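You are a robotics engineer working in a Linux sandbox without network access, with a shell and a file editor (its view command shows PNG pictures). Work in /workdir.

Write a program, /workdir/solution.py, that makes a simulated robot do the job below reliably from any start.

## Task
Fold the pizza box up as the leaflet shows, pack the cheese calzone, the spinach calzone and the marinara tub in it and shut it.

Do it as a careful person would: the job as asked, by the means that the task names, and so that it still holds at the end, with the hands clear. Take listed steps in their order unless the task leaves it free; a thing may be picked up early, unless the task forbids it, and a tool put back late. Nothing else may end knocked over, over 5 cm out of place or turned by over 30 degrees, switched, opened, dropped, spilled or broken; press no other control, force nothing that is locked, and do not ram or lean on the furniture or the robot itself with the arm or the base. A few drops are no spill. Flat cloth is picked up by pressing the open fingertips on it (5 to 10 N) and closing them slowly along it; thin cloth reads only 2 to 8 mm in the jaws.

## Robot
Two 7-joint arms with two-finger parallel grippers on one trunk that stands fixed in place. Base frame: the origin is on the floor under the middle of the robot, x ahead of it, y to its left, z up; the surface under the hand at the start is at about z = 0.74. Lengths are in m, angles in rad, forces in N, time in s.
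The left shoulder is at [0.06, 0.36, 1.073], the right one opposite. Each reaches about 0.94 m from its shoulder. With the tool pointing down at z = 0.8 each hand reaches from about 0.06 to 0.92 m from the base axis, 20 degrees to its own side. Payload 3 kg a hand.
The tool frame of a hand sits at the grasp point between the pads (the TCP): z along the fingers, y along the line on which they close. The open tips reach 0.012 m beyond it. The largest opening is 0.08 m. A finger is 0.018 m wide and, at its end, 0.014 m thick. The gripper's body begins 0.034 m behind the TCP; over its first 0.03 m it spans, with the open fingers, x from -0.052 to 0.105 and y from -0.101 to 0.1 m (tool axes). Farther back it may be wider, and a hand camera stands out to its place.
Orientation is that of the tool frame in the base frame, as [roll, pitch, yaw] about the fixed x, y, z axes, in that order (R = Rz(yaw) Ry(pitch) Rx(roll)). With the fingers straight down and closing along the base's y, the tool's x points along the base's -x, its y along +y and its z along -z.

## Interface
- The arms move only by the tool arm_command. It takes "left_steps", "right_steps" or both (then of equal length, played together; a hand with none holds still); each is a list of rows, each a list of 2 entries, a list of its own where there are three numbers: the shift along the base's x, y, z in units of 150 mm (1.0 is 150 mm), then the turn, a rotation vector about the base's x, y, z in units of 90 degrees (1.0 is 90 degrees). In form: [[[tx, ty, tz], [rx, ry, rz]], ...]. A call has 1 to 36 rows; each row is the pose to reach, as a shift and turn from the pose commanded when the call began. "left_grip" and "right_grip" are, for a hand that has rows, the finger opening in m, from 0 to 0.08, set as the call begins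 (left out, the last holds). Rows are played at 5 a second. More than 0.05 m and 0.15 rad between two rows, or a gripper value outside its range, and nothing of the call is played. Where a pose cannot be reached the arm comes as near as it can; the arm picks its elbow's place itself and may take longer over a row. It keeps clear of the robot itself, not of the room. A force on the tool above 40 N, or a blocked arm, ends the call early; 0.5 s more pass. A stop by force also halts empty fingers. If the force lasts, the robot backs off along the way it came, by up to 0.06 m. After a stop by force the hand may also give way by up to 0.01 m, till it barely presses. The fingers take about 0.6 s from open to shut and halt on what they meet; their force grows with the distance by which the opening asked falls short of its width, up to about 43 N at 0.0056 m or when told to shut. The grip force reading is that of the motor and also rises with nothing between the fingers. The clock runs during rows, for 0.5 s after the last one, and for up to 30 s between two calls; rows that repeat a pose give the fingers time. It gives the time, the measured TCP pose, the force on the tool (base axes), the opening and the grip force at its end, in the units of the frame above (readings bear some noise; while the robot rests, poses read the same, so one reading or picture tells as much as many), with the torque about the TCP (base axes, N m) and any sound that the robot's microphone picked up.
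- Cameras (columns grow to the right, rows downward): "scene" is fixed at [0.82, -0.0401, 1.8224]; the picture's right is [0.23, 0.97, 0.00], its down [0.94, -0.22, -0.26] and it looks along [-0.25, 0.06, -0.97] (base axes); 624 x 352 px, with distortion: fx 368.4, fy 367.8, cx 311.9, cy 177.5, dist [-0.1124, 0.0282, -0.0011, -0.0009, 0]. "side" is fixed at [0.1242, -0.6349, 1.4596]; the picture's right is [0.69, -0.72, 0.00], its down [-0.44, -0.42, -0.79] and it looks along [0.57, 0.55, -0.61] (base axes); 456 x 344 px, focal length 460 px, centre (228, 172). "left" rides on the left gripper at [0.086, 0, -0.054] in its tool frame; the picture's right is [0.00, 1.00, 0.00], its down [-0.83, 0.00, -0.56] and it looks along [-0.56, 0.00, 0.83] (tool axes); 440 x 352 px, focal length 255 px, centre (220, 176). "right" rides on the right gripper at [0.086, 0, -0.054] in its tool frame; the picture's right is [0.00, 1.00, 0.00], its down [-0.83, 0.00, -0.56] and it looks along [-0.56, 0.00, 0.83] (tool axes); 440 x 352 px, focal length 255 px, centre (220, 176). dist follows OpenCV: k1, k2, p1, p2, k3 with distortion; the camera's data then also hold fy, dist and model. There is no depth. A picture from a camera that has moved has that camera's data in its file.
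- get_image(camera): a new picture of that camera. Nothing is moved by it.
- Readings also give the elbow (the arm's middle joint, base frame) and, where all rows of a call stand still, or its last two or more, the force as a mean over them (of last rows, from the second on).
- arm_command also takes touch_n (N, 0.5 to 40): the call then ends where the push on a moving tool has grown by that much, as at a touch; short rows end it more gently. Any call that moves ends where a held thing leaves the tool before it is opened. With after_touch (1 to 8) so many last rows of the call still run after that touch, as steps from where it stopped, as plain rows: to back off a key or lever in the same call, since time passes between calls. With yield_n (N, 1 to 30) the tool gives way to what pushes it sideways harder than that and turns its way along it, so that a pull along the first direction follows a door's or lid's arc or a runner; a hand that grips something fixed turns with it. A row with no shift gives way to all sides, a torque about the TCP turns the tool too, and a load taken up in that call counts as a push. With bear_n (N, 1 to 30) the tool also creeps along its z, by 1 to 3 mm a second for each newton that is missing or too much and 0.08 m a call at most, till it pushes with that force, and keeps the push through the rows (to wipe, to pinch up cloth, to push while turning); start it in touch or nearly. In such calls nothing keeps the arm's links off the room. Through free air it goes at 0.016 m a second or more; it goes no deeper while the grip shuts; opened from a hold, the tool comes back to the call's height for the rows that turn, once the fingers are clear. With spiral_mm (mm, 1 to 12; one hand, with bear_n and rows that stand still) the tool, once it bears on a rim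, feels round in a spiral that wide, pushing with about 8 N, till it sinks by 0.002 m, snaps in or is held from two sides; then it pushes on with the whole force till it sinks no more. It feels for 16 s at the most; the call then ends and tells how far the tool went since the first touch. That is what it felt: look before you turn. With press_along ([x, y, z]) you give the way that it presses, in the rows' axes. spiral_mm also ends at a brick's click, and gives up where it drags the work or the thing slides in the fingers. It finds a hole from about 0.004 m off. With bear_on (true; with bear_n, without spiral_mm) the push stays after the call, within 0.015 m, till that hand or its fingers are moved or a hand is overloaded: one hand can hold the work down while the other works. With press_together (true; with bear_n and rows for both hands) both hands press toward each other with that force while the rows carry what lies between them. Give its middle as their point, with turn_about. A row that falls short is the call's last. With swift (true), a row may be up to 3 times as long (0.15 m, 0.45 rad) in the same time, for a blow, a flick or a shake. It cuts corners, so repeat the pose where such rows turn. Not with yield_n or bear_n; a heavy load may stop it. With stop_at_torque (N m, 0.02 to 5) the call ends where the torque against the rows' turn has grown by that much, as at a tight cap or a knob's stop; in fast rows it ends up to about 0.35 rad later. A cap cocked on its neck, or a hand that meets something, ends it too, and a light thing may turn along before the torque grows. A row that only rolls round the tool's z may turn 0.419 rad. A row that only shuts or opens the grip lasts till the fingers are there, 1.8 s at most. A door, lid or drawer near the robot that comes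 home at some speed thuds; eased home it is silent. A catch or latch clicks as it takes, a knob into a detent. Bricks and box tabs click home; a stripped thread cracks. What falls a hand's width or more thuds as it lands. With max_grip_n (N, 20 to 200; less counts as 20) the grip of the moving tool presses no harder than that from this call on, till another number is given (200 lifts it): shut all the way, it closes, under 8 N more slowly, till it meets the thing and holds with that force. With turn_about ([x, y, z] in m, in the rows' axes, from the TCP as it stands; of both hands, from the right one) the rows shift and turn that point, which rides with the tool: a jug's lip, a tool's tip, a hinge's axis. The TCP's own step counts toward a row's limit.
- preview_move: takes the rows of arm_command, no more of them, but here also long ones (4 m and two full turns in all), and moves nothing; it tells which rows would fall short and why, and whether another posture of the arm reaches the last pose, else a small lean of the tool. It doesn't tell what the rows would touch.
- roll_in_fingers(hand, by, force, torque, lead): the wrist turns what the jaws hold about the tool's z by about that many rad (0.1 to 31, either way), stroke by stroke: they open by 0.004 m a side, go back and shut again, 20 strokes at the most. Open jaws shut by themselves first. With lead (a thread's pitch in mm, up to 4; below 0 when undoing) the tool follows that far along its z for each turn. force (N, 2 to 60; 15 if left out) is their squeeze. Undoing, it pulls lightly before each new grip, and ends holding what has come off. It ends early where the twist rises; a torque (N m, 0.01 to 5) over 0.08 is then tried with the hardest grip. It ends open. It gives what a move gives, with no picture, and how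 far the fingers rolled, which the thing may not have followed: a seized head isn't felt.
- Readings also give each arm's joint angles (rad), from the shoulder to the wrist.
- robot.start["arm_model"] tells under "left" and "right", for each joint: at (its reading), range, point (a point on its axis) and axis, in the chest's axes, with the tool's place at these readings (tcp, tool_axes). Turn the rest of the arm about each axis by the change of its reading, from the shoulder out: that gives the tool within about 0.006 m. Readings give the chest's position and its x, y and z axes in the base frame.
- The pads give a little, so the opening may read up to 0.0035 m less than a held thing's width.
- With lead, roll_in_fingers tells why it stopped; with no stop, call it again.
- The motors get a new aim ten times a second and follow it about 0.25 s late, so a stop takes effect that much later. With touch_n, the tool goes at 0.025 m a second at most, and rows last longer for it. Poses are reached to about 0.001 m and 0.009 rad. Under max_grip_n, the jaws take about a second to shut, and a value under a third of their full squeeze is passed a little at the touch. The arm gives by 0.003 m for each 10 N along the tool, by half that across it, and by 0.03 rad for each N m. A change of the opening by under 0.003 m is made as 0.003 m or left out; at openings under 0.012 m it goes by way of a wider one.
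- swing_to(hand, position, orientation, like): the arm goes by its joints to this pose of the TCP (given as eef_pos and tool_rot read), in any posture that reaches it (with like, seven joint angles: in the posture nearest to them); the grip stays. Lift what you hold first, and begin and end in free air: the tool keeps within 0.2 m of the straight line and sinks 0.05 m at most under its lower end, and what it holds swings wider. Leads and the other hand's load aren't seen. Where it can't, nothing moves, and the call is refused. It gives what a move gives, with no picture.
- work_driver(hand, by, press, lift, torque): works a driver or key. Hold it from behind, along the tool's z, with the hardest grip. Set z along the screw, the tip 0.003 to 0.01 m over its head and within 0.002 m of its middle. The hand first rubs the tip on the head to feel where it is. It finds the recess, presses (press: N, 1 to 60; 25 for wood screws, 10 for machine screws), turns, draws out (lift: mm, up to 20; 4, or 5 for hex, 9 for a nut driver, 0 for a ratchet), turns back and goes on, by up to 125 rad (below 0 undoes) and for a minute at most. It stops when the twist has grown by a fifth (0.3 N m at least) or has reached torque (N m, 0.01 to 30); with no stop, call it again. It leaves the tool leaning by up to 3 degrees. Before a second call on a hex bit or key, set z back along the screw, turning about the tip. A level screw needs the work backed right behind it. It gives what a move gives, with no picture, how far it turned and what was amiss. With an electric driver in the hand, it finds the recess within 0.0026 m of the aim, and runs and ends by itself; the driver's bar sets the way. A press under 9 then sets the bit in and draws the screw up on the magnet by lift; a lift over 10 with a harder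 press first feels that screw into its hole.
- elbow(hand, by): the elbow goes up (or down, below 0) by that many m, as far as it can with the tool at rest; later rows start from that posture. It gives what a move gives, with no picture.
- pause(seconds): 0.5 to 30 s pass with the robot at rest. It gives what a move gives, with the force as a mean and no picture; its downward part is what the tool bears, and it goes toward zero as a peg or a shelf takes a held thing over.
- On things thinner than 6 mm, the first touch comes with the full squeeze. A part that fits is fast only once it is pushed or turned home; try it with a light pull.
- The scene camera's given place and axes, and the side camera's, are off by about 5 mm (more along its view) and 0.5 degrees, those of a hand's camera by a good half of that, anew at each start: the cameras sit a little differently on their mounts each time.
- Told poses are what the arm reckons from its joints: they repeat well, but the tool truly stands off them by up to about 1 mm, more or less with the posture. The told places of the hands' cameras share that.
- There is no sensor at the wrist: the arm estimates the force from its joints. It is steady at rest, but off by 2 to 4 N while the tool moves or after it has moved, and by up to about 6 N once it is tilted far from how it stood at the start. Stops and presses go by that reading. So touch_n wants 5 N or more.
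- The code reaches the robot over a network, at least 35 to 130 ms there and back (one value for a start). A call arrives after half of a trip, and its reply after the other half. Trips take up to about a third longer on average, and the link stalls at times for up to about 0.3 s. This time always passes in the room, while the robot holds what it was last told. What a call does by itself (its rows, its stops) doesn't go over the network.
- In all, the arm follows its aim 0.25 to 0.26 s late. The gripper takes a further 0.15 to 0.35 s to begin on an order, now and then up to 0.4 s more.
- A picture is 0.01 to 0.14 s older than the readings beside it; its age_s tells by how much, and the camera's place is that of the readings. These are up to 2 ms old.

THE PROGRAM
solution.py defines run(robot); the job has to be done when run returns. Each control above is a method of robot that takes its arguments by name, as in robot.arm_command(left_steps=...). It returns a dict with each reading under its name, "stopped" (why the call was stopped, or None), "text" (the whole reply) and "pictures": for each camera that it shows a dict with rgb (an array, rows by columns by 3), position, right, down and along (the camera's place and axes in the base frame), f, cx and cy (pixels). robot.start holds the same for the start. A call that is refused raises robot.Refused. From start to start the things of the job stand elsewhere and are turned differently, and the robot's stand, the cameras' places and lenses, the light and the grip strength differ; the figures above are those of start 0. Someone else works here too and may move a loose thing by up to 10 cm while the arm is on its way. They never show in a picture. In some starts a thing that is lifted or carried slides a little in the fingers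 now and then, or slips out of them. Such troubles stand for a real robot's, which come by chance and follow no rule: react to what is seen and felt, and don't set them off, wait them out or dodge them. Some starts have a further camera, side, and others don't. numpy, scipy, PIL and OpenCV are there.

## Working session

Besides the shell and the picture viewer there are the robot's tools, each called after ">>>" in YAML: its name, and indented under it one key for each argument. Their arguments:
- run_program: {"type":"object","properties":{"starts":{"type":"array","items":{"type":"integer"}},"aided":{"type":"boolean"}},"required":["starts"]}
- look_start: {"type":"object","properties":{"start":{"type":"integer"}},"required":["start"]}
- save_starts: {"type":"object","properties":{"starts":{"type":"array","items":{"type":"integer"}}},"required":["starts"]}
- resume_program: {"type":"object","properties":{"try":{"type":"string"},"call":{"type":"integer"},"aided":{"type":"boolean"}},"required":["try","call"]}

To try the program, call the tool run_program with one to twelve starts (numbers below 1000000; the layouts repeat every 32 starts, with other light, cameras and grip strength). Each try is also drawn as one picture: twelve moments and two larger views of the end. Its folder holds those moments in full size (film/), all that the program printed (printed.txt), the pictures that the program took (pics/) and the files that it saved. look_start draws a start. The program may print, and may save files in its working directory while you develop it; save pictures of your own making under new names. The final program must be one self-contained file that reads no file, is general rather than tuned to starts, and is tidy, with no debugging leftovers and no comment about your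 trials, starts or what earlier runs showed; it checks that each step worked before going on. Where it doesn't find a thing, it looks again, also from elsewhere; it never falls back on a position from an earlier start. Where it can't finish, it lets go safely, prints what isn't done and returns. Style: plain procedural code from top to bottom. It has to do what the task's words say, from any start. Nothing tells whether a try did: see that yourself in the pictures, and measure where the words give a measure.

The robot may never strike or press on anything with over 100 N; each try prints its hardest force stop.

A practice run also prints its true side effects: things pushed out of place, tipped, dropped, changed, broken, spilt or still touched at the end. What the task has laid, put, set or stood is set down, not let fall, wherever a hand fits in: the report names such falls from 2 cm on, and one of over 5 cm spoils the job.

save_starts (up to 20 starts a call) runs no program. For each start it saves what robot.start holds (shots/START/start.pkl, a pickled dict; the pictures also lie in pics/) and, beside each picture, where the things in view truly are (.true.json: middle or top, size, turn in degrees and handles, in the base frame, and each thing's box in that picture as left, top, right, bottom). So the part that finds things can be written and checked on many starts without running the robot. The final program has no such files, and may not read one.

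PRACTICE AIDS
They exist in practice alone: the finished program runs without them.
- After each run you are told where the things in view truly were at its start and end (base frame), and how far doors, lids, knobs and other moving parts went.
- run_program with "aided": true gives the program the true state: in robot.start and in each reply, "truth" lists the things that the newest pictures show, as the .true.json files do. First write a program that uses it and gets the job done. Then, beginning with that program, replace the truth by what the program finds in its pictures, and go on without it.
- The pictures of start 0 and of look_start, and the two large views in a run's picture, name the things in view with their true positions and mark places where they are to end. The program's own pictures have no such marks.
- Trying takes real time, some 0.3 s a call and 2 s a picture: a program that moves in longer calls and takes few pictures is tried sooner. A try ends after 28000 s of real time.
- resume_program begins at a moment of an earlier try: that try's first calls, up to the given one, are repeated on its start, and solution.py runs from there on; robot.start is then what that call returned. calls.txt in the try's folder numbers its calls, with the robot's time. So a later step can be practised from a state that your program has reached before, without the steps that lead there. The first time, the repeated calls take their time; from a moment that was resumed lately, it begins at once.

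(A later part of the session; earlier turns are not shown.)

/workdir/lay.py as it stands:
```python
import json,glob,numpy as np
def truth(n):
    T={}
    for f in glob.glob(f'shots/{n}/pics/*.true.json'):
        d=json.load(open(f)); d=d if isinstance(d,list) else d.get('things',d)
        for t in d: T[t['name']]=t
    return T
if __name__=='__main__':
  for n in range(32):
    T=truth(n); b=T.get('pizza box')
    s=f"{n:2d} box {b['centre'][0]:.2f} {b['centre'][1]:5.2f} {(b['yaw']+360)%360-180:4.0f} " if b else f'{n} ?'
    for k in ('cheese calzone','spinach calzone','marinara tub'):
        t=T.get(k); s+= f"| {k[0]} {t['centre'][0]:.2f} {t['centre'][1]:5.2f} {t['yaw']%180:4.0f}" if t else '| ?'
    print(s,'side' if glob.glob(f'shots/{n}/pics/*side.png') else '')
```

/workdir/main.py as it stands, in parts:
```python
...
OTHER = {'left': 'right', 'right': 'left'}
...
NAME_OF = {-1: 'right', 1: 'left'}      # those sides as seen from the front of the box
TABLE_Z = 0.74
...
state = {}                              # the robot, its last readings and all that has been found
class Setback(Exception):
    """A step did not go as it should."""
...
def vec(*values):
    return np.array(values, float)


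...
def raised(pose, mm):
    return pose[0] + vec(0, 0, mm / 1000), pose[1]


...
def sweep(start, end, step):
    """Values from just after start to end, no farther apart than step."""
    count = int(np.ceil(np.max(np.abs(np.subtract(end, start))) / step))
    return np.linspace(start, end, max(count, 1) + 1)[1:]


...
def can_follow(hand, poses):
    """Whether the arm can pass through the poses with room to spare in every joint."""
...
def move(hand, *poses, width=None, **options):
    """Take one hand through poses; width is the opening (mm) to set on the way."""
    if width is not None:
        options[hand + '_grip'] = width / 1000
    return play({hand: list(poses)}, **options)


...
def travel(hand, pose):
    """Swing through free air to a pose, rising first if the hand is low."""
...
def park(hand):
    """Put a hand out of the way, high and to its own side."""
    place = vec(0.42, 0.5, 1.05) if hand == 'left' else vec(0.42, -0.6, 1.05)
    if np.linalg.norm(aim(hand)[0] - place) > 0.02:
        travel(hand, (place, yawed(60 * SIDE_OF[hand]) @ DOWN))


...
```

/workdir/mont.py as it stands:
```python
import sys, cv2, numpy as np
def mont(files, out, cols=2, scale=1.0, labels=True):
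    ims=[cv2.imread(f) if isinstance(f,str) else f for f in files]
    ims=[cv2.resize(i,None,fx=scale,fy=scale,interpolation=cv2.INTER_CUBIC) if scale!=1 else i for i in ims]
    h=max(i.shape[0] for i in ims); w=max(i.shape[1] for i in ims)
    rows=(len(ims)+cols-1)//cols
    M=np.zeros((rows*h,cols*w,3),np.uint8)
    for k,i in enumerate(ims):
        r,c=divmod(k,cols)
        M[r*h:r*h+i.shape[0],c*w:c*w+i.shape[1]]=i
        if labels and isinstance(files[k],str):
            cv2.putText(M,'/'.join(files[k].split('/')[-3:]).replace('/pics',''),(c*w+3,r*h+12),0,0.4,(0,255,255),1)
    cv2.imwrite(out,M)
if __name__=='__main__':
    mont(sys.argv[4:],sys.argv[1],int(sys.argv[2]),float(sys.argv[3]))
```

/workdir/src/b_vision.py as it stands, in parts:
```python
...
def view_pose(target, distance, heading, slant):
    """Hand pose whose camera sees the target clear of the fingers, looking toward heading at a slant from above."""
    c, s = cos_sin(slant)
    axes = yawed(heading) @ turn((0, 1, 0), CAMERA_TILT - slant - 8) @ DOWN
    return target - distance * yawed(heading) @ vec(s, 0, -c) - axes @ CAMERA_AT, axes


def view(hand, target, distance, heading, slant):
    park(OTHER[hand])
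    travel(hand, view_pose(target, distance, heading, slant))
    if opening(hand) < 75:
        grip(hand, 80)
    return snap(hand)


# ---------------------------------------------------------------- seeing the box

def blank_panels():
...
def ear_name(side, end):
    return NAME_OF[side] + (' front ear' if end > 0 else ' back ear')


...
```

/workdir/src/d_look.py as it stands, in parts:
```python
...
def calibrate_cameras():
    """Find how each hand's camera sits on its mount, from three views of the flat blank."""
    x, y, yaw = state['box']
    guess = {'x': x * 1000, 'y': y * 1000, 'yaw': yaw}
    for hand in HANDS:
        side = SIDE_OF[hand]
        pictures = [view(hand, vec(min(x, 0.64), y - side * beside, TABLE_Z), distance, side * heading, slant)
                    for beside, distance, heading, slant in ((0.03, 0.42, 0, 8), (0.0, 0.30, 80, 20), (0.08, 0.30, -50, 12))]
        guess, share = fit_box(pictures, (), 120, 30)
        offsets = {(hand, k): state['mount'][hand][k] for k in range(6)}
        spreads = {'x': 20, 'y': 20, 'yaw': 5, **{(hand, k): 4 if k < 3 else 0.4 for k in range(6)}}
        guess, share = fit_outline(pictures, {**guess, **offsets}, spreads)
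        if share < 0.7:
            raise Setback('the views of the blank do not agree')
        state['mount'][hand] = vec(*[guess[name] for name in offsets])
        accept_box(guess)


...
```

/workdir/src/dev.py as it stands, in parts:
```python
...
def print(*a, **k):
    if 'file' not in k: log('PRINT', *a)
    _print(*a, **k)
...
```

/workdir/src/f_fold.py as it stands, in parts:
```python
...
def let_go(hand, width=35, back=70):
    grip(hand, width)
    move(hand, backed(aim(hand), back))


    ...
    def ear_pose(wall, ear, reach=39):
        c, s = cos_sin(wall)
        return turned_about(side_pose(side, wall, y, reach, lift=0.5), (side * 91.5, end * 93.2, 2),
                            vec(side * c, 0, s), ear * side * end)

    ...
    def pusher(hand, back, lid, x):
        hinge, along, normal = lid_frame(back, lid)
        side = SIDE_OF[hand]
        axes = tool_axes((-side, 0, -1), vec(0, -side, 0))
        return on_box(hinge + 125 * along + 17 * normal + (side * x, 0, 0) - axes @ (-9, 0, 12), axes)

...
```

```bash
cd /workdir && cat src/f_fold.py; cat dry.py
```

```text
# ---------------------------------------------------------------- shifting the box

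def fold_place():
    """Where the tray is folded: its right side hangs over the table's edge, so a finger gets under it."""
    return state['edge'] + 0.05, -0.15, 0


def lid_place():
    """Where the lid is raised: its flap hangs over the table's edge."""
    return state['edge'] + 0.07, -0.09, -20


def packing_place():
    """Where the box is packed and shut: its lid lies toward the robot, between the two hands."""
    return state['edge'] + 0.10, -0.02, -90


def is_tray():
    return state['folds']['inner wall'] > 70


def box_path(goal):
    """Places of the box from where it is to the goal."""
    change = np.subtract(goal, state['box'])
    change[2] = wrap(change[2])
    longest = max(np.linalg.norm(change[:2]) / 0.02, abs(change[2]) / 5, 1)
    return [tuple(state['box'] + part * change) for part in np.r_[0, sweep(0, 1, 1 / longest)]]


def lies_at(goal, slack):
    """Whether the box is at the goal; slack (mm) is allowed toward the robot and, threefold, sideways."""
    x, y, yaw = np.subtract(goal, state['box'])
    return abs(x) * 1000 < slack and abs(y) * 1000 < 3 * slack and abs(wrap(yaw)) < slack / 2


def carried_along(goal, point, axes):
    """The poses of a hand that takes the box to the goal; from here on the box counts as being there."""
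    poses = []
    for state['box'] in box_path(goal):
        poses.append(on_box(point, axes))
    return poses


def press_floor(hand, x, axes, give):
    """Set the open fingertips on the box's floor and press, till the arm gives by that many mm."""
    travel(hand, on_box((x, -60, 200), axes))
    move(hand, on_box((x, -45, 90), axes), on_box((x, -45, 30), axes), width=70)
    if not move(hand, on_box((x, -45, 6), axes), touch_n=6) or aim(hand)[0][2] > TABLE_Z + 0.022:
        raise Setback("the box's floor was not felt")
    move(hand, raised(aim(hand), -give))


def drag_blank(slack):
    """Drag the blank under the right fingertips till it lies at the place for folding."""
    for _ in range(8):
        if lies_at(fold_place(), slack):
            return
        goal = np.array(fold_place())
        way = goal[:2] - state['box'][:2]
        goal[:2] += unit(way) * min(0.004, np.linalg.norm(way))
        press_floor('right', 10, leaning(0, -1), 10)
        depth = (aim('right')[0][2] - TABLE_Z) * 1000
        move('right', *carried_along(goal, (10, -45, depth), leaning(0, -1)), step=0.008, twist=0.03)
        locate_box('right')
    raise Setback('the blank does not come to its place')


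def press_tabs():
    """Press the rolled front wall down with the palm of the left hand, which straddles it."""
    grip('left', 16)
    move('left', on_box((0, 93.2, 27), DOWN))
    move('left', on_box((0, 93.2, 16), DOWN), step=0.003)
    move('left', on_box((0, 93.2, 34), DOWN))


def slide_tray(goal, slack):
    """Hold the tray by its front wall and slide it till it lies at the goal."""
    for _ in range(3):
        if lies_at(goal, slack):
            return
        park('right')
        travel('left', on_box((0, 93.2, 200), DOWN))
        move('left', on_box((0, 93.2, 80), DOWN), width=50)
        approach('left', on_box((0, 93.2, 34), DOWN))
        pinch('left', 'front wall', 9)
        move('left', *carried_along(goal, (0, 93.2, 35), DOWN), step=0.015, twist=0.08)
        still_pinched('left', 'front wall', 9)
        press_tabs()
        let_go('left')
        locate_box('left')
    raise Setback('the tray does not come to its place')


# ---------------------------------------------------------------- folding the tray

def approach(hand, pose):
    """Go the last bit to a pose, and give up at a touch."""
    if move(hand, pose, touch_n=10):
        if np.linalg.norm(aim(hand)[0] - pose[0]) > 0.004:
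            raise Setback('the fingers met something on their way')
        move(hand, pose)


def let_go(hand, width=35, back=70):
    grip(hand, width)
    move(hand, backed(aim(hand), back))


def side_pose(side, angle, y, reach=37, off=0, lift=0):
    """Fingers astride a side wall or its ear at that angle, reach mm from the hinge and off mm from its plane."""
    c, s = cos_sin(angle)
    outward, normal = vec(side * c, 0, s), vec(-side * s, 0, c)
    return on_box(vec(side * 91.5, y, 1.5 + lift) + reach * outward + off * normal, tool_axes(-outward, normal))


def side_arc(side, start, end, y, lift=0):
    return [side_pose(side, angle, y, lift=lift) for angle in sweep(start, end, 7)]


def fork_side(hand, y, angle, tilted=lambda pose: pose):
    """Get the slanted open fingers round the edge of a flat side wall, and close them so that it rises to their angle."""
    side = SIDE_OF[hand]
    c, s = cos_sin(angle)
    short = 52 * (1 - c)
    travel(hand, tilted(side_pose(side, 65, y, 200)))
    move(hand, tilted(side_pose(side, 55, y, 125)), tilted(side_pose(side, angle, y, 75)), width=104 * s + 18)
    approach(hand, tilted(side_pose(side, angle, y, 35 - short)))
    move(hand, tilted(side_pose(side, angle, y, 37 - short, off=4)))
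    grip(hand, 20, rows=2)
    move(hand, tilted(side_pose(side, angle, y, 36)))
    pinch(hand, 'side wall')


def take_side(hand, y):
    """Pinch the side wall, which already stands up, and return its angle."""
    side = SIDE_OF[hand]
    angle = state['folds'][NAME_OF[side] + ' side']
    travel(hand, side_pose(side, 75, y, 190))
    move(hand, side_pose(side, angle, y, 100), side_pose(side, angle, y, 68), width=40)
    approach(hand, side_pose(side, angle, y))
    pinch(hand, 'side wall')
    return angle


def crease_side(hand, y, start):
    """Fold the pinched side wall past the upright, let its crease set, and ease it back."""
    side = SIDE_OF[hand]
    move(hand, *side_arc(side, start, 106, y, lift=3))
    still_pinched(hand, 'side wall')
    wait(SET_TIME)
    move(hand, *side_arc(side, 106, 57, y, lift=2))
    grip(hand, 15)
    move(hand, side_pose(side, 57, y))
    let_go(hand, 40)


def fold_right_side():
    drag_blank(4)
    park('right')
    if state['folds']['right side'] > 30:
        crease_side('left', 40, take_side('left', 40))
    else:
        fork_side('left', 40, 25)
        crease_side('left', 40, 25)


def fold_left_side():
    """Tip the blank over the table's edge by its right side, so that the left side comes off the table."""
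    drag_blank(7)
    park('right')
    edge = vec((state['edge'] - state['box'][0]) * 1000, 0, 0)

    def tilted(pose, angle=20):
        return turned_about(pose, edge, vec(0, -1, 0), angle)

    move('left', *side_arc(-1, take_side('left', 40), 75, 40))
    move('left', *[tilted(aim('left'), angle) for angle in sweep(0, 20, 5)])
    still_pinched('left', 'side wall')
    fork_side('right', -50, 28, tilted)
    let_go('left', 40)
    move('left', (aim('left')[0] + (0, 0.15, 0.1), aim('left')[1]))
    park('left')
    move('right', side_pose(1, 60, -50, lift=3), step=0.015)
    crease_side('right', -50, 60)


def fold_ear(hand, end):
    """Pinch an ear, raise its side wall by it and fold it inward."""
    side, y = SIDE_OF[hand], 122 * end
    wall, ear = state['folds'][NAME_OF[side] + ' side'], state['folds'][ear_name(side, end)]

    def ear_pose(wall, ear, reach=39):
        c, s = cos_sin(wall)
        return turned_about(side_pose(side, wall, y, reach, lift=0.5), (side * 91.5, end * 93.2, 2),
                            vec(side * c, 0, s), ear * side * end)

    park(OTHER[hand])
    travel(hand, ear_pose(wall + 10, ear, 200))
    move(hand, ear_pose(wall, ear, 100), ear_pose(wall, ear, 68), width=40)
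    approach(hand, ear_pose(wall, ear))
    pinch(hand, 'ear')
    move(hand, *[ear_pose(angle, ear) for angle in sweep(wall, 84, 7)],
         *[ear_pose(84, angle) for angle in sweep(ear, 108, 7)])
    still_pinched(hand, 'ear')
    wait(SET_TIME)
    move(hand, *[ear_pose(*angles) for angles in sweep((84, 108), (57, 55), 7)])
    let_go(hand, 30, 60)


def raise_front_wall():
    """Pin the floor with the right hand; a left fingertip lifts the front wall from below, where it overhangs."""
    drag_blank(10)
    x = max((state['edge'] - box_point((0, 190, 0))[0]) * 1000 - 27, -90)
    c, s = cos_sin(50)
    axes = tool_axes((0, -c, -s), vec(-1, 0, 0))

    def tip_at(reach, angle, ahead=0):
        c, s = cos_sin(angle)
        return on_box(vec(x, 96.6 + reach * c + ahead, 1.5 + reach * s) - axes @ (9, 0, 12), axes)

    park('left')
    press_floor('right', 0, leaning(15, -1), 9)
    travel('left', tip_at(240, 52))
    move('left', tip_at(170, 45), tip_at(140, 10), tip_at(101, -6.5, 25), width=0)
    approach('left', tip_at(101, -6.5))
    move('left', tip_at(92, 20), tip_at(78, 45), tip_at(62, 70), tip_at(48, 90), tip_at(42, 103), step=0.012)
    wait(SET_TIME)
    move('left', tip_at(42, 60), tip_at(90, 35), tip_at(180, 50), step=0.015)
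    move('right', raised(aim('right'), 100))
    park('right')


def stand_sides_upright():
    """Bring both side walls upright and return the pose in which the right hand keeps them so, by their back ears."""
    def on_ears(angle, down):
        c, s = cos_sin(angle)
        return on_box((22 + 60.7 * c, -108, 60.7 * s - 31.5 - down), leaning(15, -1))

    park('left')
    travel('right', on_box((0, -160, 200), leaning(15, -1)))
    move('left', *side_arc(-1, take_side('left', 45), 90, 45))
    move('right', on_ears(88.6, -60), on_ears(88.6, -10), width=0)
    move('right', on_ears(88.6, 0), *[on_ears(angle, 3) for angle in (90, 100, 110, 118, 124)], on_ears(124, 5), step=0.005)
    grip('left', 25)
    move('left', side_pose(-1, 88, 45, 130))
    move('right', on_ears(124, 11))
    return on_ears(124, 11)


def roll_front_wall():
    """Roll the front wall over the ears with the left fingers astride it, till its tabs click into the floor."""
    def astride(y, z, lean, width, finger=-1):
        c, s = cos_sin(lean)
        axes = tool_axes((0, -s, -c), vec(0, c, -s))
        return on_box(vec(0, y, z) - axes @ (0, finger * width / 2, 12), axes)

    def closing(lean, width):
        return astride(98.1 + 17 * max(0, -cos_sin(lean)[1]), 22, lean, width, finger=1)

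    def roll(poses, **options):
        play({'left': poses, 'right': [holding]}, may_stop=True, **options)

    drag_blank(30)
    holding = stand_sides_upright()
    state['clicks'] = 0
    move('left', on_box((-60, 130, 170), leaning(0, 1)),
         *[astride(y, z, 25, 40) for y, z in ((200, 150), (200, 90), (190, 72))], width=40)
    move('left', *[astride(y, z, 25, 40) for y, z in ((140, 84), (110, 88), (88, 84), (72, 75), (63, 63))], step=0.01)
    move('left', *[astride(99 - 40 * cos_sin(lean)[0], z, lean, 40) for lean, z in ((17, 48), (8, 35), (0, 22))],
         step=0.005, twist=0.05)
    for lean, width in ((-5, 33), (-10, 26)):
        roll([closing(lean, width)] * 2, left_grip=width / 1000)
    roll([closing(-10, 20)] * 5, left_grip=0, max_grip_n=30)
    for lean, width in ((-5, 17), (0, 14), (5, 11), (0, 10)):
        roll([closing(lean, width)] * 3, twist=0.03)
    roll([closing(0, 10)] * 3, left_grip=0, max_grip_n=200)
    still_pinched('left', 'rolled front wall', 9)
    press_tabs()
    move('right', on_box((-10, -130, 90), leaning(15, -1)), on_box((-10, -200, 180), leaning(15, -1)))
    park('right')
    let_go('left')


# ---------------------------------------------------------------- folding the lid

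def lid_frame(back, lid):
    """The middle of the lid's hinge, the way along the lid and the normal of its inner face, for these angles."""
    c, s = cos_sin(back)
    hinge = vec(0, -96.6 - 52.9 * c, 1.5 + 52.9 * s)
    c, s = cos_sin(back + lid)
    return hinge, vec(0, -c, s), vec(0, s, c)


def flap_frame(back, lid, flap):
    """As lid_frame, for the flap at the lid's end."""
    hinge, along, _ = lid_frame(back, lid)
    return (hinge + 183.1 * along, *lid_frame(back, lid + flap)[1:])


def flap_pose(back, lid, flap, reach=33):
    hinge, along, normal = flap_frame(back, lid, flap)
    return on_box(hinge + reach * along, tool_axes(-along, normal))


def raise_lid():
    """The left hand keeps the back ears in while the right one lifts the lid by its flap; then crease wall and flap."""
    def between_ears(y, z):
        return on_box((0, y, z), leaning(0, 1))

    def at_front(y, z):
        c, s = cos_sin(15)
        return on_box((-30, y, z), tool_axes((s, 0, -c), vec(0, 1, 0)))

    slide_tray(lid_place(), 5)
    back, lid, flap = (state['folds'][name] for name in ('back wall', 'lid', 'lid flap'))
    travel('left', between_ears(60, 200))
    travel('right', on_box((0, -400, 220), turn((1, 0, 0), 50) @ DOWN))
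    move('right', flap_pose(back + 15, lid, flap, 120), flap_pose(back, lid, flap, 70), width=45)
    approach('right', flap_pose(back, lid, flap))
    pinch('right', 'lid flap')
    move('right', *[flap_pose(*angles) for angles in sweep((back, lid, flap), (0, 0, 0), 5)])

    move('left', between_ears(0, 140), between_ears(-142, 110), between_ears(-142, 30), width=80)
    move('left', between_ears(-110, 28), between_ears(-86, 28), step=0.01)
    move('left', between_ears(-86, 10), touch_n=6)
    move('left', raised(aim('left'), -5))
    move('right', *[flap_pose(angle, 0, 0) for angle in sweep(0, 45, 5)])
    grip('left', 0)
    move('left', between_ears(-86, 55), between_ears(-86, 135))

    move('left', at_front(110, 135), at_front(110, 85), width=60)
    approach('left', at_front(110, 37))
    pinch('left', 'front wall', 9)
    move('left', at_front(93.2, 37), step=0.01)
    move('right', *[flap_pose(angle, 10, 0) for angle in sweep(35, 90, 5)])
    still_pinched('right', 'lid flap')
    wait(SET_TIME)
    move('right', *[flap_pose(*angles, 0) for angles in sweep((90, 10), (40, 0), 8)])

    move('right', *[flap_pose(40, 0, angle) for angle in sweep(0, 112, 8)])
    still_pinched('right', 'lid flap')
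    wait(SET_TIME)
    move('right', *[flap_pose(40, 0, angle) for angle in sweep(112, 60, 8)])
    let_go('right', 40)
    park('right')
    let_go('left')


def fold_wings():
    """Both hands pinch the lid's wings; each in turn folds its wing in while the other steadies the lid."""
    def wing_pose(hand, angle, reach=28):
        hinge, along, normal = lid_frame(state['folds']['back wall'], state['folds']['lid'])
        side = SIDE_OF[hand]
        c, s = cos_sin(angle)
        outward, facing = vec(side * c, 0, 0) + s * normal, c * normal - vec(side * s, 0, 0)
        root = hinge + (87 * side, 0, 0) + (90 if hand == 'left' else 145) * along
        return on_box(root + reach * outward, tool_axes(-outward, side * facing))

    slide_tray(packing_place(), 8)
    angles = [state['folds'][NAME_OF[SIDE_OF[hand]] + ' lid wing'] for hand in HANDS]
    for hand in HANDS:
        travel(hand, wing_pose(hand, 45, 158))
    play({hand: [wing_pose(hand, angle / 2 + 20, 128), wing_pose(hand, angle, 65)] for hand, angle in zip(HANDS, angles)},
         left_grip=0.05, right_grip=0.05)
    for hand, angle in zip(HANDS, angles):
        approach(hand, wing_pose(hand, angle))
    play({hand: [aim(hand)] * 4 for hand in HANDS}, left_grip=0, right_grip=0, may_stop=True)
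    for goal, seconds in (((115, 20), SET_TIME), ((55, 55), 0), ((50, 112), SET_TIME), ((55, 55), 0)):
        for hand in HANDS:
            still_pinched(hand, 'lid wing')
        play({hand: [wing_pose(hand, step[k]) for step in sweep(angles, goal, 7)] for k, hand in enumerate(HANDS)})
        wait(seconds)
        angles = goal
    play({hand: [aim(hand)] * 3 for hand in HANDS}, left_grip=0.04, right_grip=0.04, may_stop=True)
    play({hand: [wing_pose(hand, 55, 118), wing_pose(hand, 45, 180)] for hand in HANDS})


# ---------------------------------------------------------------- shutting the box

def tuck_wings():
    """Squeeze the wings inward between two fingertips and swing the lid by them till they are inside the side walls."""
    def pusher(hand, back, lid, x):
        hinge, along, normal = lid_frame(back, lid)
        side = SIDE_OF[hand]
        axes = tool_axes((-side, 0, -1), vec(0, -side, 0))
        return on_box(hinge + 125 * along + 17 * normal + (side * x, 0, 0) - axes @ (-9, 0, 12), axes)

    def push(places, **options):
        play({hand: [pusher(hand, *place) for place in places] for hand in HANDS}, **options)

    slide_tray(packing_place(), 15)
    back, lid = state['folds']['back wall'], state['folds']['lid']
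    for hand in HANDS:
        travel(hand, raised(pusher(hand, back, lid, 200), 60))
    push([(back, lid, 165), (back, lid, 125)], left_grip=0, right_grip=0)
    push([(back, lid, 100), (back + 2, lid + 1, 92), (back + 4, lid + 2, 86)], step=0.005)
    push(sweep((back + 4, lid + 2, 86), (88, max(lid + 2, 8), 85), 5), step=0.015)
    push(sweep((88, max(lid + 2, 8), 85), (89, 42, 84.5), 5), step=0.012)
    push(sweep((89, 42, 84.5), (89, 66, 84.5), 5), step=0.008)
    wait(SET_TIME)
    push([(89, 66, 100)], step=0.005)
    push([(89, 66, 140), (89, 30, 190)])


def tuck_flap():
    """With the right fingertips behind the box, a left fingertip bends the flap in and presses the lid shut."""
    axes = leaning(14, 1)

    def tip_at(point):
        return on_box(point - axes @ (-9, 0, 12), axes)

    def on_lid(gape, along_lid=150):
        hinge, along, normal = lid_frame(90, 90 - gape)
        return tip_at(hinge + along_lid * along - 1.5 * normal + (0, -9, 1))

    def on_flap(gape, angle, reach=19):
        hinge, along, normal = flap_frame(90, 90 - gape, angle)
        return tip_at(hinge + reach * along - 1.5 * normal)

    def backstop(y, z):
        return on_box((0, y, z), leaning(0, -1))

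    gape = 90 - state['folds']['lid']
    park('left')
    travel('right', backstop(-150, 200))
    travel('left', raised(on_lid(gape + 12), 60))
    move('right', backstop(-125, 130), backstop(-120, 47), width=0)
    move('right', backstop(-107.5, 47), step=0.005)
    move('left', on_lid(gape + 12), on_lid(gape + 3), width=0)
    move('left', *[on_lid(angle) for angle in sweep(gape + 3, 20, 5)], step=0.008)
    move('left', on_lid(32), on_flap(28, 40, 25), on_flap(22, 55))
    move('left', *[on_flap(20, angle) for angle in sweep(55, 116, 8)])
    move('left', *[on_flap(*angles) for angles in sweep((20, 116), (9, 109), 1.6)])
    move('left', raised(on_flap(9, 70), 3), step=0.004)
    move('left', raised(aim('left'), 45), on_lid(20, 160), on_lid(10, 160))
    move('left', on_lid(0, 160), step=0.004)
    move('left', on_lid(-3, 160), touch_n=6)
    wait(SET_TIME)
    move('left', raised(aim('left'), 80))
    move('right', backstop(-125, 47), step=0.005)
    move('right', backstop(-135, 170))
    park('right')

import sys,pickle,time
exec(open('main.py').read())
from lay import truth
np.set_printoptions(precision=2,suppress=True,linewidth=160)
import inspect
class Fake:
    class Refused(Exception): pass
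    def __init__(s,n):
        s.start=pickle.load(open(f'shots/{n}/start.pkl','rb')); s.q={h:np.array(s.start[h+'_joint angles']) for h in HANDS}; s.w={h:.08 for h in HANDS}; s.calls=0; s.warn={}
    def rep(s,stop=None):
        s.calls+=1; r=dict(stopped=stop,text='')
        for h in HANDS:
            p,R=s.p[h]; r[h+'_eef_pos']=p; r[h+'_tool_rot']=Rotation.from_matrix(R).as_euler('xyz'); r[h+'_opening']=s.w[h]; r[h+'_finger_force']=6
        return r
    def chk(s,h,room):
        w=[f.function+':'+str(f.lineno) for f in inspect.stack(0)[2:9] if f.function not in('play','move','grip','<listcomp>','travel','view','approach')][0]
        if room<0.15: s.warn[w,h]=min(s.warn.get((w,h),9),round(room,3))
        d=np.linalg.norm(backed(s.p['left'],207)[0]-backed(s.p['right'],207)[0])
        if d<0.19: s.warn[w,'wrists']=min(s.warn.get((w,'wrists'),9),round(d,3))
    def arm_command(s,**k):
        base=dict(s.p)
        for h in HANDS:
            if h+'_grip' in k: assert 0<=k[h+'_grip']<=0.08; s.w[h]=k[h+'_grip']
        for i in range(len(k.get('left_steps') or k['right_steps'])):
            for h in HANDS:
                if h+'_steps' in k:
                    t,r=k[h+'_steps'][i]; new=(base[h][0]+np.array(t)*.15,Rotation.from_rotvec(np.array(r)*np.pi/2).as_matrix()@base[h][1])
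                    assert np.linalg.norm(new[0]-s.p[h][0])<0.05 and np.linalg.norm(rotation_between(new[1],s.p[h][1]))<0.15
                    s.p[h]=new; s.q[h],room=solve_arm(h,new,s.q[h]); s.chk(h,room)
        return s.rep('touch' if k.get('touch_n')==6 else None)
    def swing_to(s,hand,position,orientation,like):
        s.p[hand]=np.array(position),Rotation.from_euler('xyz',orientation).as_matrix(); s.q[hand],room=solve_arm(hand,s.p[hand],np.array(like)); s.chk(hand,room); return s.rep()
    def pause(s,seconds): return s.rep()
EDGE={n:0.5 for n in (3,5,10,11,12,14,15,19,20,21,22)}
def setup(n,edge=None):
    r=Fake(n); state.update(robot=r,reply=r.start,clicks=0,load=None,mount={h:np.zeros(6) for h in HANDS},folds={p[0]:0 for p in PANELS[1:]})
    state['aim']={h:measured(h) for h in HANDS}; r.p=dict(state['aim']); T=truth(n); b=T['pizza box']
    state.update(box=(b['centre'][0],b['centre'][1],wrap(b['yaw']+180)),edge=edge or EDGE.get(n,.45),end=0.35,leaflet=np.zeros(PLAN.shape[:2]))
    state['food']=[dict(kind=k.split()[1],at=np.array(T[k]['centre'][:2]),yaw=(T[k]['yaw']+180)*('cal' in k)) for k in ('cheese calzone','spinach calzone','marinara tub')]
    return r
def snap(h): return None
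def find_food(p): return [dict(i) for i in state['food']]
def gather_food(p): return len(p)>1
def fit_box(p,m,a,b): x,y,w=state['box']; return dict(x=x*1000,y=y*1000,yaw=w,**state['folds']),1
def fit_outline(p,g,s): return g,1
def still_pinched(*a): pass
if __name__=='__main__':
  for n,e in ((27,.45),(21,.5)):
    r=setup(n,e); t=time.time()
    for v in FOOD_VIEWS: table_view(*v)
    calibrate_cameras()
    for what,step in job()[1:]:
        ok=step()
        if r.warn or not ok: print(n,what,ok,r.warn); r.warn={}
    print(n,r.calls,time.time()-t)
```

```bash
cd /workdir && cat build.sh last.sh lay.py tv.py && ./build.sh dev 'USE_TRUTH=1' && time python3 dry.py
```

```text
#!/bin/bash
# ./build.sh            -> final solution.py
# ./build.sh dev 'USE_TRUTH=1;RESUME=("036_start27",5);LAST=9'
cd /workdir; cat src/[a-c]_*.py src/d_look.py src/[e-g]_*.py > main.py
if [ "$1" = dev ]; then (cat main.py; echo "USE_TRUTH=0;RESUME=None;LAST=99;$2"; cat src/dev.py) > solution.py; else cp main.py solution.py; fi
python3 -m py_compile solution.py; wc -l main.py
#!/bin/bash
# usage: last.sh [n pictures] [cols] [scale]
cd /workdir; D=$(ls -d runs/*|tail -1); date; echo $D; cat $D/log.txt | cut -c1-${W:-300}; tail -1 $D/calls.txt
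[ -n "$1" ] && python3 mont.py m.png ${2:-2} ${3:-1.2} $(ls $D/pics/*.png | tail -$1)
import json,glob,numpy as np
def truth(n):
    T={}
    for f in glob.glob(f'shots/{n}/pics/*.true.json'):
        d=json.load(open(f)); d=d if isinstance(d,list) else d.get('things',d)
        for t in d: T[t['name']]=t
    return T
if __name__=='__main__':
  for n in range(32):
    T=truth(n); b=T.get('pizza box')
    s=f"{n:2d} box {b['centre'][0]:.2f} {b['centre'][1]:5.2f} {(b['yaw']+360)%360-180:4.0f} " if b else f'{n} ?'
    for k in ('cheese calzone','spinach calzone','marinara tub'):
        t=T.get(k); s+= f"| {k[0]} {t['centre'][0]:.2f} {t['centre'][1]:5.2f} {t['yaw']%180:4.0f}" if t else '| ?'
    print(s,'side' if glob.glob(f'shots/{n}/pics/*side.png') else '')
import sys,time,pickle,json,glob
exec(open('src/a_base.py').read()); exec(open('src/b_vision.py').read()); exec(open('src/c_table.py').read())
from lay import truth
np.set_printoptions(precision=1,suppress=True,linewidth=160)
def draw(pic,g,sc=2):
    im=cv2.resize(pic['rgb'][:,:,::-1].astype(np.uint8),None,fx=sc,fy=sc,interpolation=cv2.INTER_CUBIC)
    sl=box_slabs(g); w,n=silhouette(pic,sl); px=project(pic,w@np.vstack(sl)); m,f,s=edge_offsets(pic,px,n,2)
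    for p,mm,ff,ss in zip(px,m,f,s):
        if ss: cv2.circle(im,tuple(int(v*16) for v in (p+.5)*sc-.5),20,(0,255,0) if ff and abs(mm)<0.6 else (0,255,255) if ff and abs(mm)<1.2 else (0,0,255),-1,cv2.LINE_AA,4)
    c,_=cv2.findContours((pic['free']<.5).astype(np.uint8),cv2.RETR_LIST,cv2.CHAIN_APPROX_SIMPLE); cv2.drawContours(im,[x*sc for x in c],-1,(255,0,0),1)
    return im
def reset():
    state.update(mount={h:np.zeros(6) for h in HANDS},folds={p[0]:0 for p in PANELS[1:]},box=(0.65,-0.15,0))
def startpic(n,h):
    s=pickle.load(open(f'shots/{n}/start.pkl','rb')); state['reply']=s
    return prepared(h,s['pictures'][h],measured(h),opening(h))
1492 main.py
27 raise the back wall and fold the flap True {('raise_lid:1284', 'wrists'): np.float64(0.182), ('locate_box:647', 'left'): np.float64(-0.015)}
27 tuck the wings into the box True {('tuck_wings:1338', 'left'): np.float64(-0.009), ('tuck_wings:1338', 'right'): np.float64(-0.025), ('push:1333', 'left'): np.float64(0.033), ('push:1333', 'right'): np.float64(-0.003)}
27 421 5.9628729820251465
21 move the food out of the way True {('calibrate_cameras:661', 'left'): np.float64(-0.123)}
21 fold in the left front ear True {('fold_ear:1142', 'right'): np.float64(-0.012), ('fold_ear:1143', 'right'): np.float64(-0.025), ('fold_ear:1146', 'right'): np.float64(-0.336), ('fold_ear:1150', 'right'): np.float64(-0.319), ('let_go:1049', 'right'): np.float64(-0.118), ('let_go:1050', 'right'): np.float64(-0.03)}
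21 raise the back wall and fold the flap True {('raise_lid:1284', 'wrists'): np.float64(0.182), ('locate_box:647', 'left'): np.float64(-0.046)}
21 tuck the wings into the box True {('tuck_wings:1338', 'left'): np.float64(0.139), ('tuck_wings:1338', 'right'): np.float64(0.122), ('push:1333', 'right'): np.float64(0.147)}
21 422 6.277237892150879
real	0m12.482s
user	0m12.636s
sys	0m0.048s
```

```bash
cd /workdir && python3 - <<'E'
import re
def sub(f,a,b):
    s=open(f).read(); assert s.count(a)==1,(f,a,s.count(a)); open(f,'w').write(s.replace(a,b))
sub('src/b_vision.py','''def view(hand, target, distance, heading, slant):
    park(OTHER[hand])
    travel(hand, view_pose(target, distance, heading, slant))
''','''def view(hand, target, distance, heading, slant):
    """A picture of the target from the wanted direction, or from the nearest one that the arm can reach."""
    poses = (view_pose(target, distance, heading + swerve, slant + steeper)
             for swerve in (0, 20, -20, 40, -40, 70, -70) for steeper in (0, -10, 10))
    pose = next((pose for pose in poses if can_follow(hand, [pose])), None)
    if pose is None:
        raise Setback('there is no place to look from')
    park(OTHER[hand])
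    travel(hand, pose)
''')
sub('src/f_fold.py',"return state['edge'] + 0.10, -0.02, -90","return max(state['edge'] + 0.10, 0.6), -0.02, -90")
sub('src/f_fold.py',"wall, ear = state['folds'][NAME_OF[side] + ' side'], state['folds'][ear_name(side, end)]","wall, ear = state['folds'][NAME_OF[side] + ' side'] + 12, state['folds'][ear_name(side, end)]")
sub('src/f_fold.py',"""    travel(hand, ear_pose(wall + 10, ear, 200))
    move(hand, ear_pose(wall, ear, 100), ear_pose(wall, ear, 68), width=40)""","""    travel(hand, ear_pose(80, ear, 190))
    move(hand, ear_pose(wall, ear, 100), ear_pose(wall, ear, 68), width=52)""")
sub('src/f_fold.py',"""sweep((84, 108), (57, 55), 7)])
    let_go(hand, 30, 60)""","""sweep((84, 108), (67, 55), 7)])
    let_go(hand, 36, 60)""")
sub('src/f_fold.py',"travel(hand, raised(pusher(hand, back, lid, 200), 60))","travel(hand, raised(pusher(hand, back, lid, 190), 30))")
E
./build.sh dev 'USE_TRUTH=1' && time python3 dry.py; python3 - <<'E'
from lay import truth
print(list(truth(0)))
for n in range(32):
    T=truth(n); m=[t for k,t in T.items() if 'mitt' in k]
    print(n, [ (t['centre'],t.get('size'),t['yaw']) for t in m], T['pizza box']['centre'][:2])
E
```

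```text
1498 main.py
27 raise the back wall and fold the flap True {('raise_lid:1290', 'wrists'): np.float64(0.182)}
27 tuck the wings into the box True {('tuck_wings:1344', 'right'): np.float64(0.145)}
27 421 6.7006683349609375
['pizza box', 'cheese calzone', 'pizza box inside', 'spinach calzone', 'marinara tub', 'pizza box back wall', 'pizza box right back ear', 'pizza box lid', 'pizza box right lid wing', 'pizza box right side', 'pizza box inner wall', 'pizza box left back ear', 'pizza box left lid wing', 'pizza box wall top', 'pizza box left side', 'pizza box lid flap']
0 [] [0.648, -0.045]
1 [] [0.637, -0.225]
2 [] [0.649, -0.196]
3 [] [0.666, -0.201]
4 [] [0.663, -0.267]
5 [] [0.7, -0.108]
6 [] [0.636, -0.235]
7 [] [0.619, -0.188]
8 [] [0.633, -0.242]
9 [] [0.645, -0.173]
10 [] [0.639, -0.196]
11 [] [0.649, -0.285]
12 [] [0.656, -0.137]
13 [] [0.63, -0.259]
14 [] [0.707, -0.142]
15 [] [0.646, -0.251]
16 [] [0.59, -0.077]
17 [] [0.682, -0.1]
18 [] [0.664, -0.134]
19 [] [0.663, -0.002]
20 [] [0.689, -0.115]
21 [] [0.701, -0.307]
22 [] [0.682, -0.067]
23 [] [0.62, -0.196]
24 [] [0.658, -0.294]
25 [] [0.625, -0.041]
26 [] [0.671, -0.215]
27 [] [0.569, -0.17]
28 [] [0.603, -0.197]
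29 [] [0.694, -0.264]
30 [] [0.614, -0.2]
31 [] [0.571, -0.111]Traceback (most recent call last):
  File "/workdir/dry.py", line 51, in <module>
    calibrate_cameras()
    ~~~~~~~~~~~~~~~~~^^
  File "<string>", line 667, in calibrate_cameras
  File "<string>", line 318, in view
Setback: there is no place to look from

real	0m8.283s
user	0m8.423s
sys	0m0.044s
```

```bash
cd /workdir && python3 - <<'E'
def sub(f,a,b):
    s=open(f).read(); assert s.count(a)==1,(f,a,s.count(a)); open(f,'w').write(s.replace(a,b))
sub('src/d_look.py',"vec(min(x, 0.64), y - side * beside, TABLE_Z)","vec(min(x, 0.64), max(y, -0.2) - side * beside, TABLE_Z)")
E
./build.sh dev 'USE_TRUTH=1' && time python3 dry.py; python3 mont.py m.png 6 0.5 $(for n in $(seq 0 31); do ls shots/$n/pics/*scene.png; done)
```

```text
1498 main.py
27 raise the back wall and fold the flap True {('raise_lid:1290', 'wrists'): np.float64(0.182)}
27 tuck the wings into the box True {('tuck_wings:1344', 'right'): np.float64(0.145)}
27 421 7.246652364730835
21 raise the back wall and fold the flap True {('raise_lid:1290', 'wrists'): np.float64(0.182)}
21 tuck the wings into the box True {('tuck_wings:1344', 'right'): np.float64(0.144)}
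21 422 6.734986066818237
real	0m14.318s
user	0m14.456s
sys	0m0.055s
```

View /workdir/m.png

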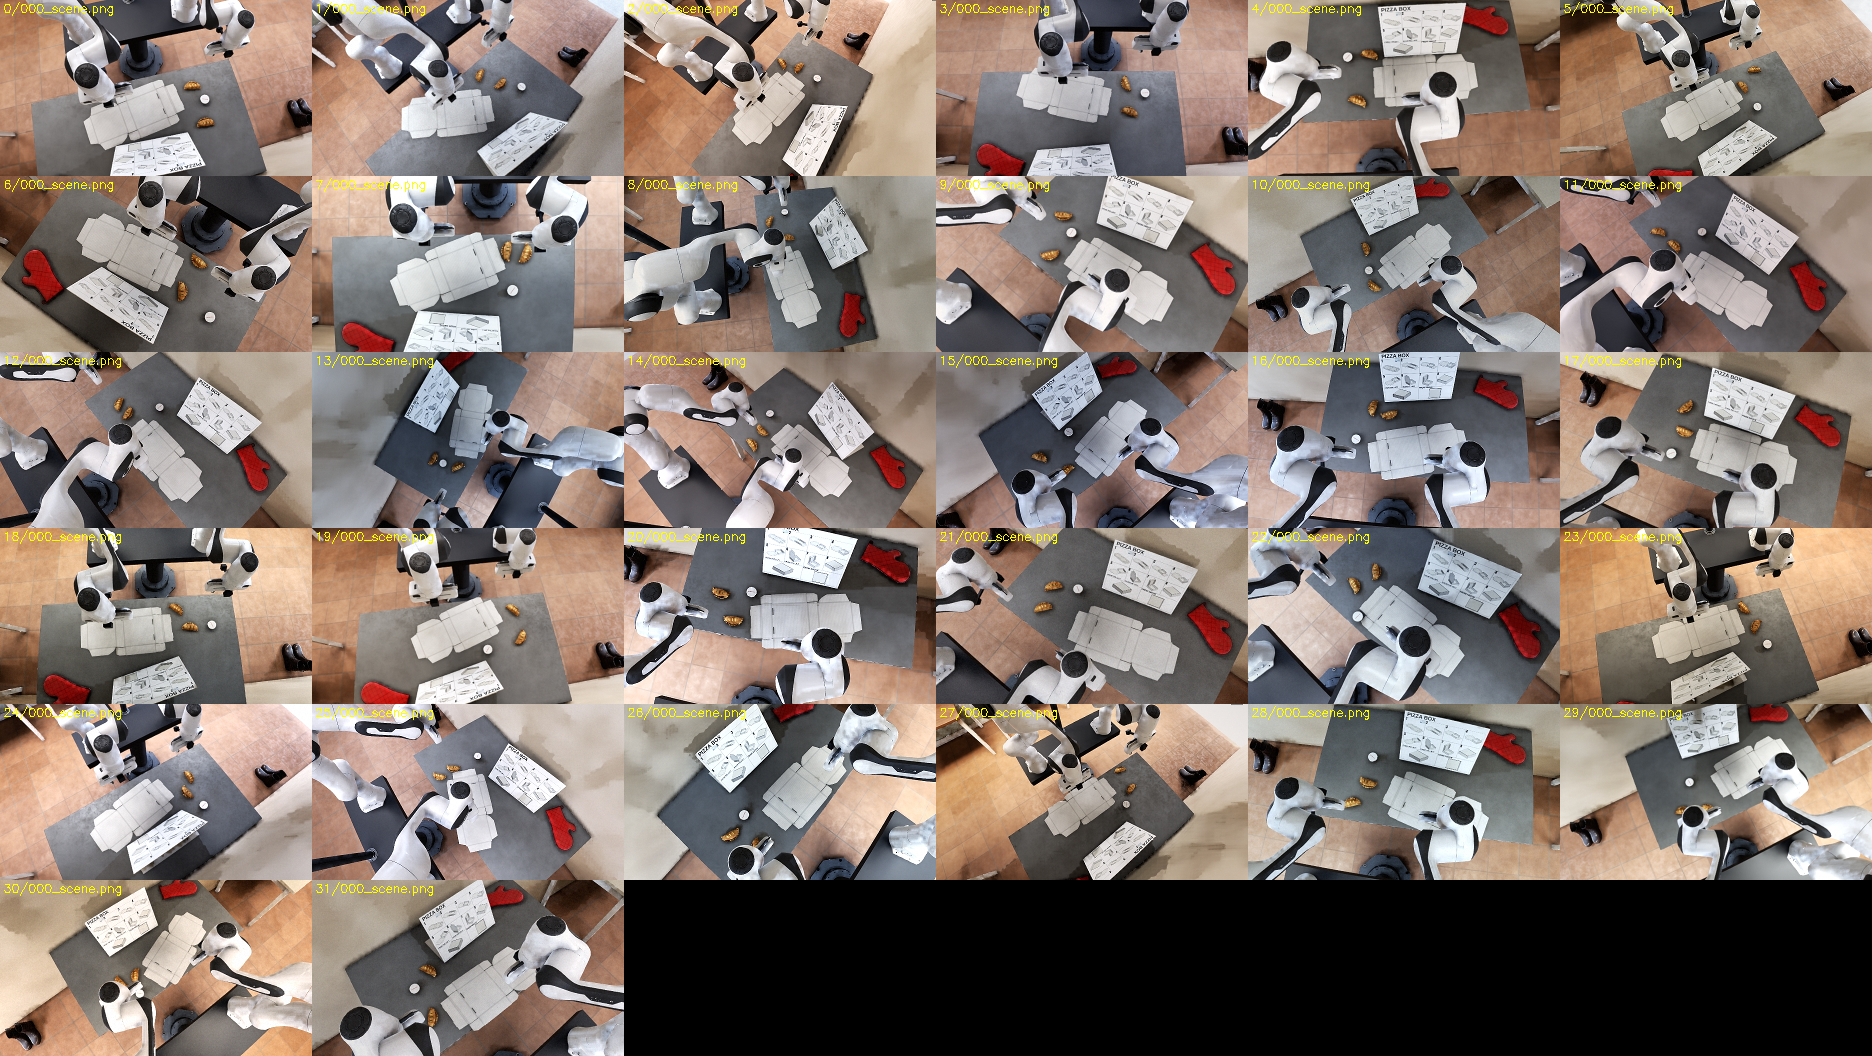

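>>> run_program:
  starts: [27,21]
  aided: true

```text
start 27: the program ran to its end; ended at 297 s after 199 calls; force stops 1, the hardest at 40 N; side effects: none; picture: runs/036_start27/film.png
truly, at the start (base frame, m): pizza box middle [0.569, -0.17, 0.741], turned -179.0 degrees; cheese calzone middle [0.502, 0.194, 0.753], turned 73.0 degrees; pizza box inside top [0.569, -0.172, 0.743], turned -179.0 degrees; spinach calzone middle [0.688, 0.154, 0.753], turned 103.0 degrees; marinara tub middle [0.771, 0.033, 0.754], turned 139.0 degrees; pizza box right side middle [0.451, -0.172, 0.741], turned to -0.0 degrees (shut 90.0, open 0.0); pizza box right back ear middle [0.452, -0.294, 0.741], turned to 0.0 degrees (shut 90.0, open 0.0); pizza box back wall middle [0.571, -0.293, 0.741], turned to -0.0 degrees (shut 90.0, open 0.0); pizza box right front ear middle [0.45, -0.049, 0.741], turned to -0.0 degrees (shut 90.0, open 0.0); pizza box front wall middle [0.568, -0.047, 0.741], turned to -0.0 degrees (shut 90.0, open 0.0); pizza box left side middle [0.687, -0.169, 0.741], turned to 0.0 degrees (shut 90.0, open 0.0); pizza box left back ear middle [0.689, -0.291, 0.741], turned to 0.0 degrees (shut 90.0, open 0.0); pizza box lid middle [0.572, -0.411, 0.741], turned to 0.0 degrees (shut 90.0, open 0.0); pizza box right lid wing middle [0.464, -0.416, 0.741], turned to 0.0 degrees (shut 90.0, open 0.0); pizza box wall top middle [0.567, -0.017, 0.741], turned to -0.0 degrees (shut 90.0, open 0.0); pizza box inner wall middle [0.567, 0.012, 0.741], turned to -0.0 degrees (shut 90.0, open 0.0)
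truly, at the end (base frame, m): pizza box middle [0.557, -0.166, 0.741], turned -179.0 degrees; cheese calzone middle [0.516, 0.288, 0.753], turned 74.0 degrees; pizza box inside top [0.557, -0.168, 0.743], turned -179.0 degrees; spinach calzone middle [0.695, 0.284, 0.753], turned 103.0 degrees; marinara tub middle [0.801, 0.284, 0.754], turned 139.0 degrees; pizza box lid flap middle [0.561, -0.521, 0.741], turned to 0.0 degrees (shut 90.0, open 0.0); pizza box right lid wing middle [0.452, -0.412, 0.742], turned to 0.0 degrees (shut 90.0, open 0.0); pizza box lid middle [0.56, -0.407, 0.742], turned to -0.0 degrees (shut 90.0, open 0.0); pizza box right back ear middle [0.44, -0.29, 0.742], turned to 0.1 degrees (shut 90.0, open 0.0); pizza box left lid wing middle [0.668, -0.41, 0.742], turned to 0.0 degrees (shut 90.0, open 0.0)
truly, parts that move: pizza box right side turns from 90 (shut) to 0 (open) degrees: -0 at the start, -0 to 0.3 on the way, 0.3 at the end; pizza box right back ear turns from 90 (shut) to 0 (open) degrees: 0 at the start, 0 to 0.1 on the way, 0.1 at the end; pizza box back wall turns from 90 (shut) to 0 (open) degrees: -0 at the start, -0 to 0.1 on the way, 0 at the end; pizza box right front ear turns from 90 (shut) to 0 (open) degrees: -0 at the start, -0 to -0 on the way, -0 at the end; pizza box front wall turns from 90 (shut) to 0 (open) degrees: -0 at the start, -0 to 0.2 on the way, 0.2 at the end; pizza box left side turns from 90 (shut) to 0 (open) degrees: 0 at the start, 0 to 0.2 on the way, 0.2 at the end; pizza box left back ear turns from 90 (shut) to 0 (open) degrees: 0 at the start, 0 to 0.2 on the way, 0.2 at the end; pizza box lid turns from 90 (shut) to 0 (open) degrees: 0 at the start, 0 to 0 on the way, -0 at the end
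Setback: the calzone has slipped out
Setback: stopped in row 2 (left hand): the held thing left the tool; the commanded pose is now the measured one
Setback: stopped in row 7 (right hand): the force on the tool passed its limit at 40 N (the readings are from after the stop); the commanded pose is now the measured one
Setback: it found no way there; nothing moved
Setback: it found no way there; nothing moved
Not done: fold up the right side

start 21: the program ran to its end; ended at 217 s after 129 calls; force stops 1, the hardest at 40 N; side effects: none; picture: runs/036_start21/film.png
truly, at the start (base frame, m): pizza box middle [0.701, -0.307, 0.741], turned -164.0 degrees; cheese calzone middle [0.627, 0.095, 0.753], turned -40.0 degrees; pizza box inside top [0.701, -0.309, 0.743], turned -164.0 degrees; spinach calzone middle [0.763, 0.13, 0.753], turned -41.0 degrees; marinara tub middle [0.824, -0.007, 0.754], turned -122.0 degrees; pizza box right side middle [0.587, -0.339, 0.741], turned to 0.0 degrees (shut 90.0, open 0.0); pizza box right front ear middle [0.554, -0.221, 0.741], turned to -0.0 degrees (shut 90.0, open 0.0); pizza box right back ear middle [0.62, -0.457, 0.741], turned to 0.0 degrees (shut 90.0, open 0.0); pizza box front wall middle [0.668, -0.189, 0.741], turned to -0.0 degrees (shut 90.0, open 0.0); pizza box wall top middle [0.66, -0.16, 0.741], turned to -0.0 degrees (shut 90.0, open 0.0); pizza box inner wall middle [0.652, -0.132, 0.741], turned to -0.0 degrees (shut 90.0, open 0.0); pizza box back wall middle [0.734, -0.426, 0.741], turned to -0.0 degrees (shut 90.0, open 0.0); pizza box right lid wing middle [0.663, -0.572, 0.741], turned to 0.0 degrees (shut 90.0, open 0.0); pizza box left side middle [0.815, -0.276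, 0.741], turned to 0.0 degrees (shut 90.0, open 0.0); pizza box left front ear middle [0.781, -0.158, 0.741], turned to -0.0 degrees (shut 90.0, open 0.0)
truly, at the end (base frame, m): pizza box middle [0.643, -0.234, 0.741], turned -165.0 degrees; cheese calzone middle [0.62, 0.283, 0.753], turned -40.0 degrees; pizza box inside top [0.643, -0.236, 0.743], turned -165.0 degrees; spinach calzone middle [0.755, 0.284, 0.753], turned -41.0 degrees; marinara tub middle [0.709, 0.195, 0.754], turned -123.0 degrees; pizza box right lid wing middle [0.601, -0.498, 0.742], turned to 0.0 degrees (shut 90.0, open 0.0); pizza box right back ear middle [0.56, -0.382, 0.742], turned to 0.2 degrees (shut 90.0, open 0.0); pizza box lid middle [0.704, -0.467, 0.741], turned to -0.0 degrees (shut 90.0, open 0.0); pizza box lid flap middle [0.733, -0.577, 0.742], turned to 0.0 degrees (shut 90.0, open 0.0)
truly, parts that move: pizza box right side turns from 90 (shut) to 0 (open) degrees: 0 at the start, 0 to 0.3 on the way, 0.3 at the end; pizza box right front ear turns from 90 (shut) to 0 (open) degrees: -0 at the start, -0 to -0 on the way, 0 at the end; pizza box right back ear turns from 90 (shut) to 0 (open) degrees: 0 at the start, 0 to 0.2 on the way, 0.2 at the end; pizza box front wall turns from 90 (shut) to 0 (open) degrees: -0 at the start, -0 to -0 on the way, 0 at the end; pizza box wall top turns from 90 (shut) to 0 (open) degrees: -0 at the start, -0 to -0 on the way, 0 at the end; pizza box inner wall turns from 90 (shut) to 0 (open) degrees: -0 at the start, -0 to -0 on the way, 0 at the end; pizza box back wall turns from 90 (shut) to 0 (open) degrees: -0 at the start, -0 to -0 on the way, 0 at the end; pizza box right lid wing turns from 90 (shut) to 0 (open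) degrees: 0 at the start, 0 to 0 on the way, 0 at the end
Setback: stopped in row 22 (right hand): the force on the tool passed its limit at 40 N (the readings are from after the stop); the commanded pose is now the measured one
Setback: it found no way there; nothing moved
Setback: it found no way there; nothing moved
Not done: fold up the right side
```

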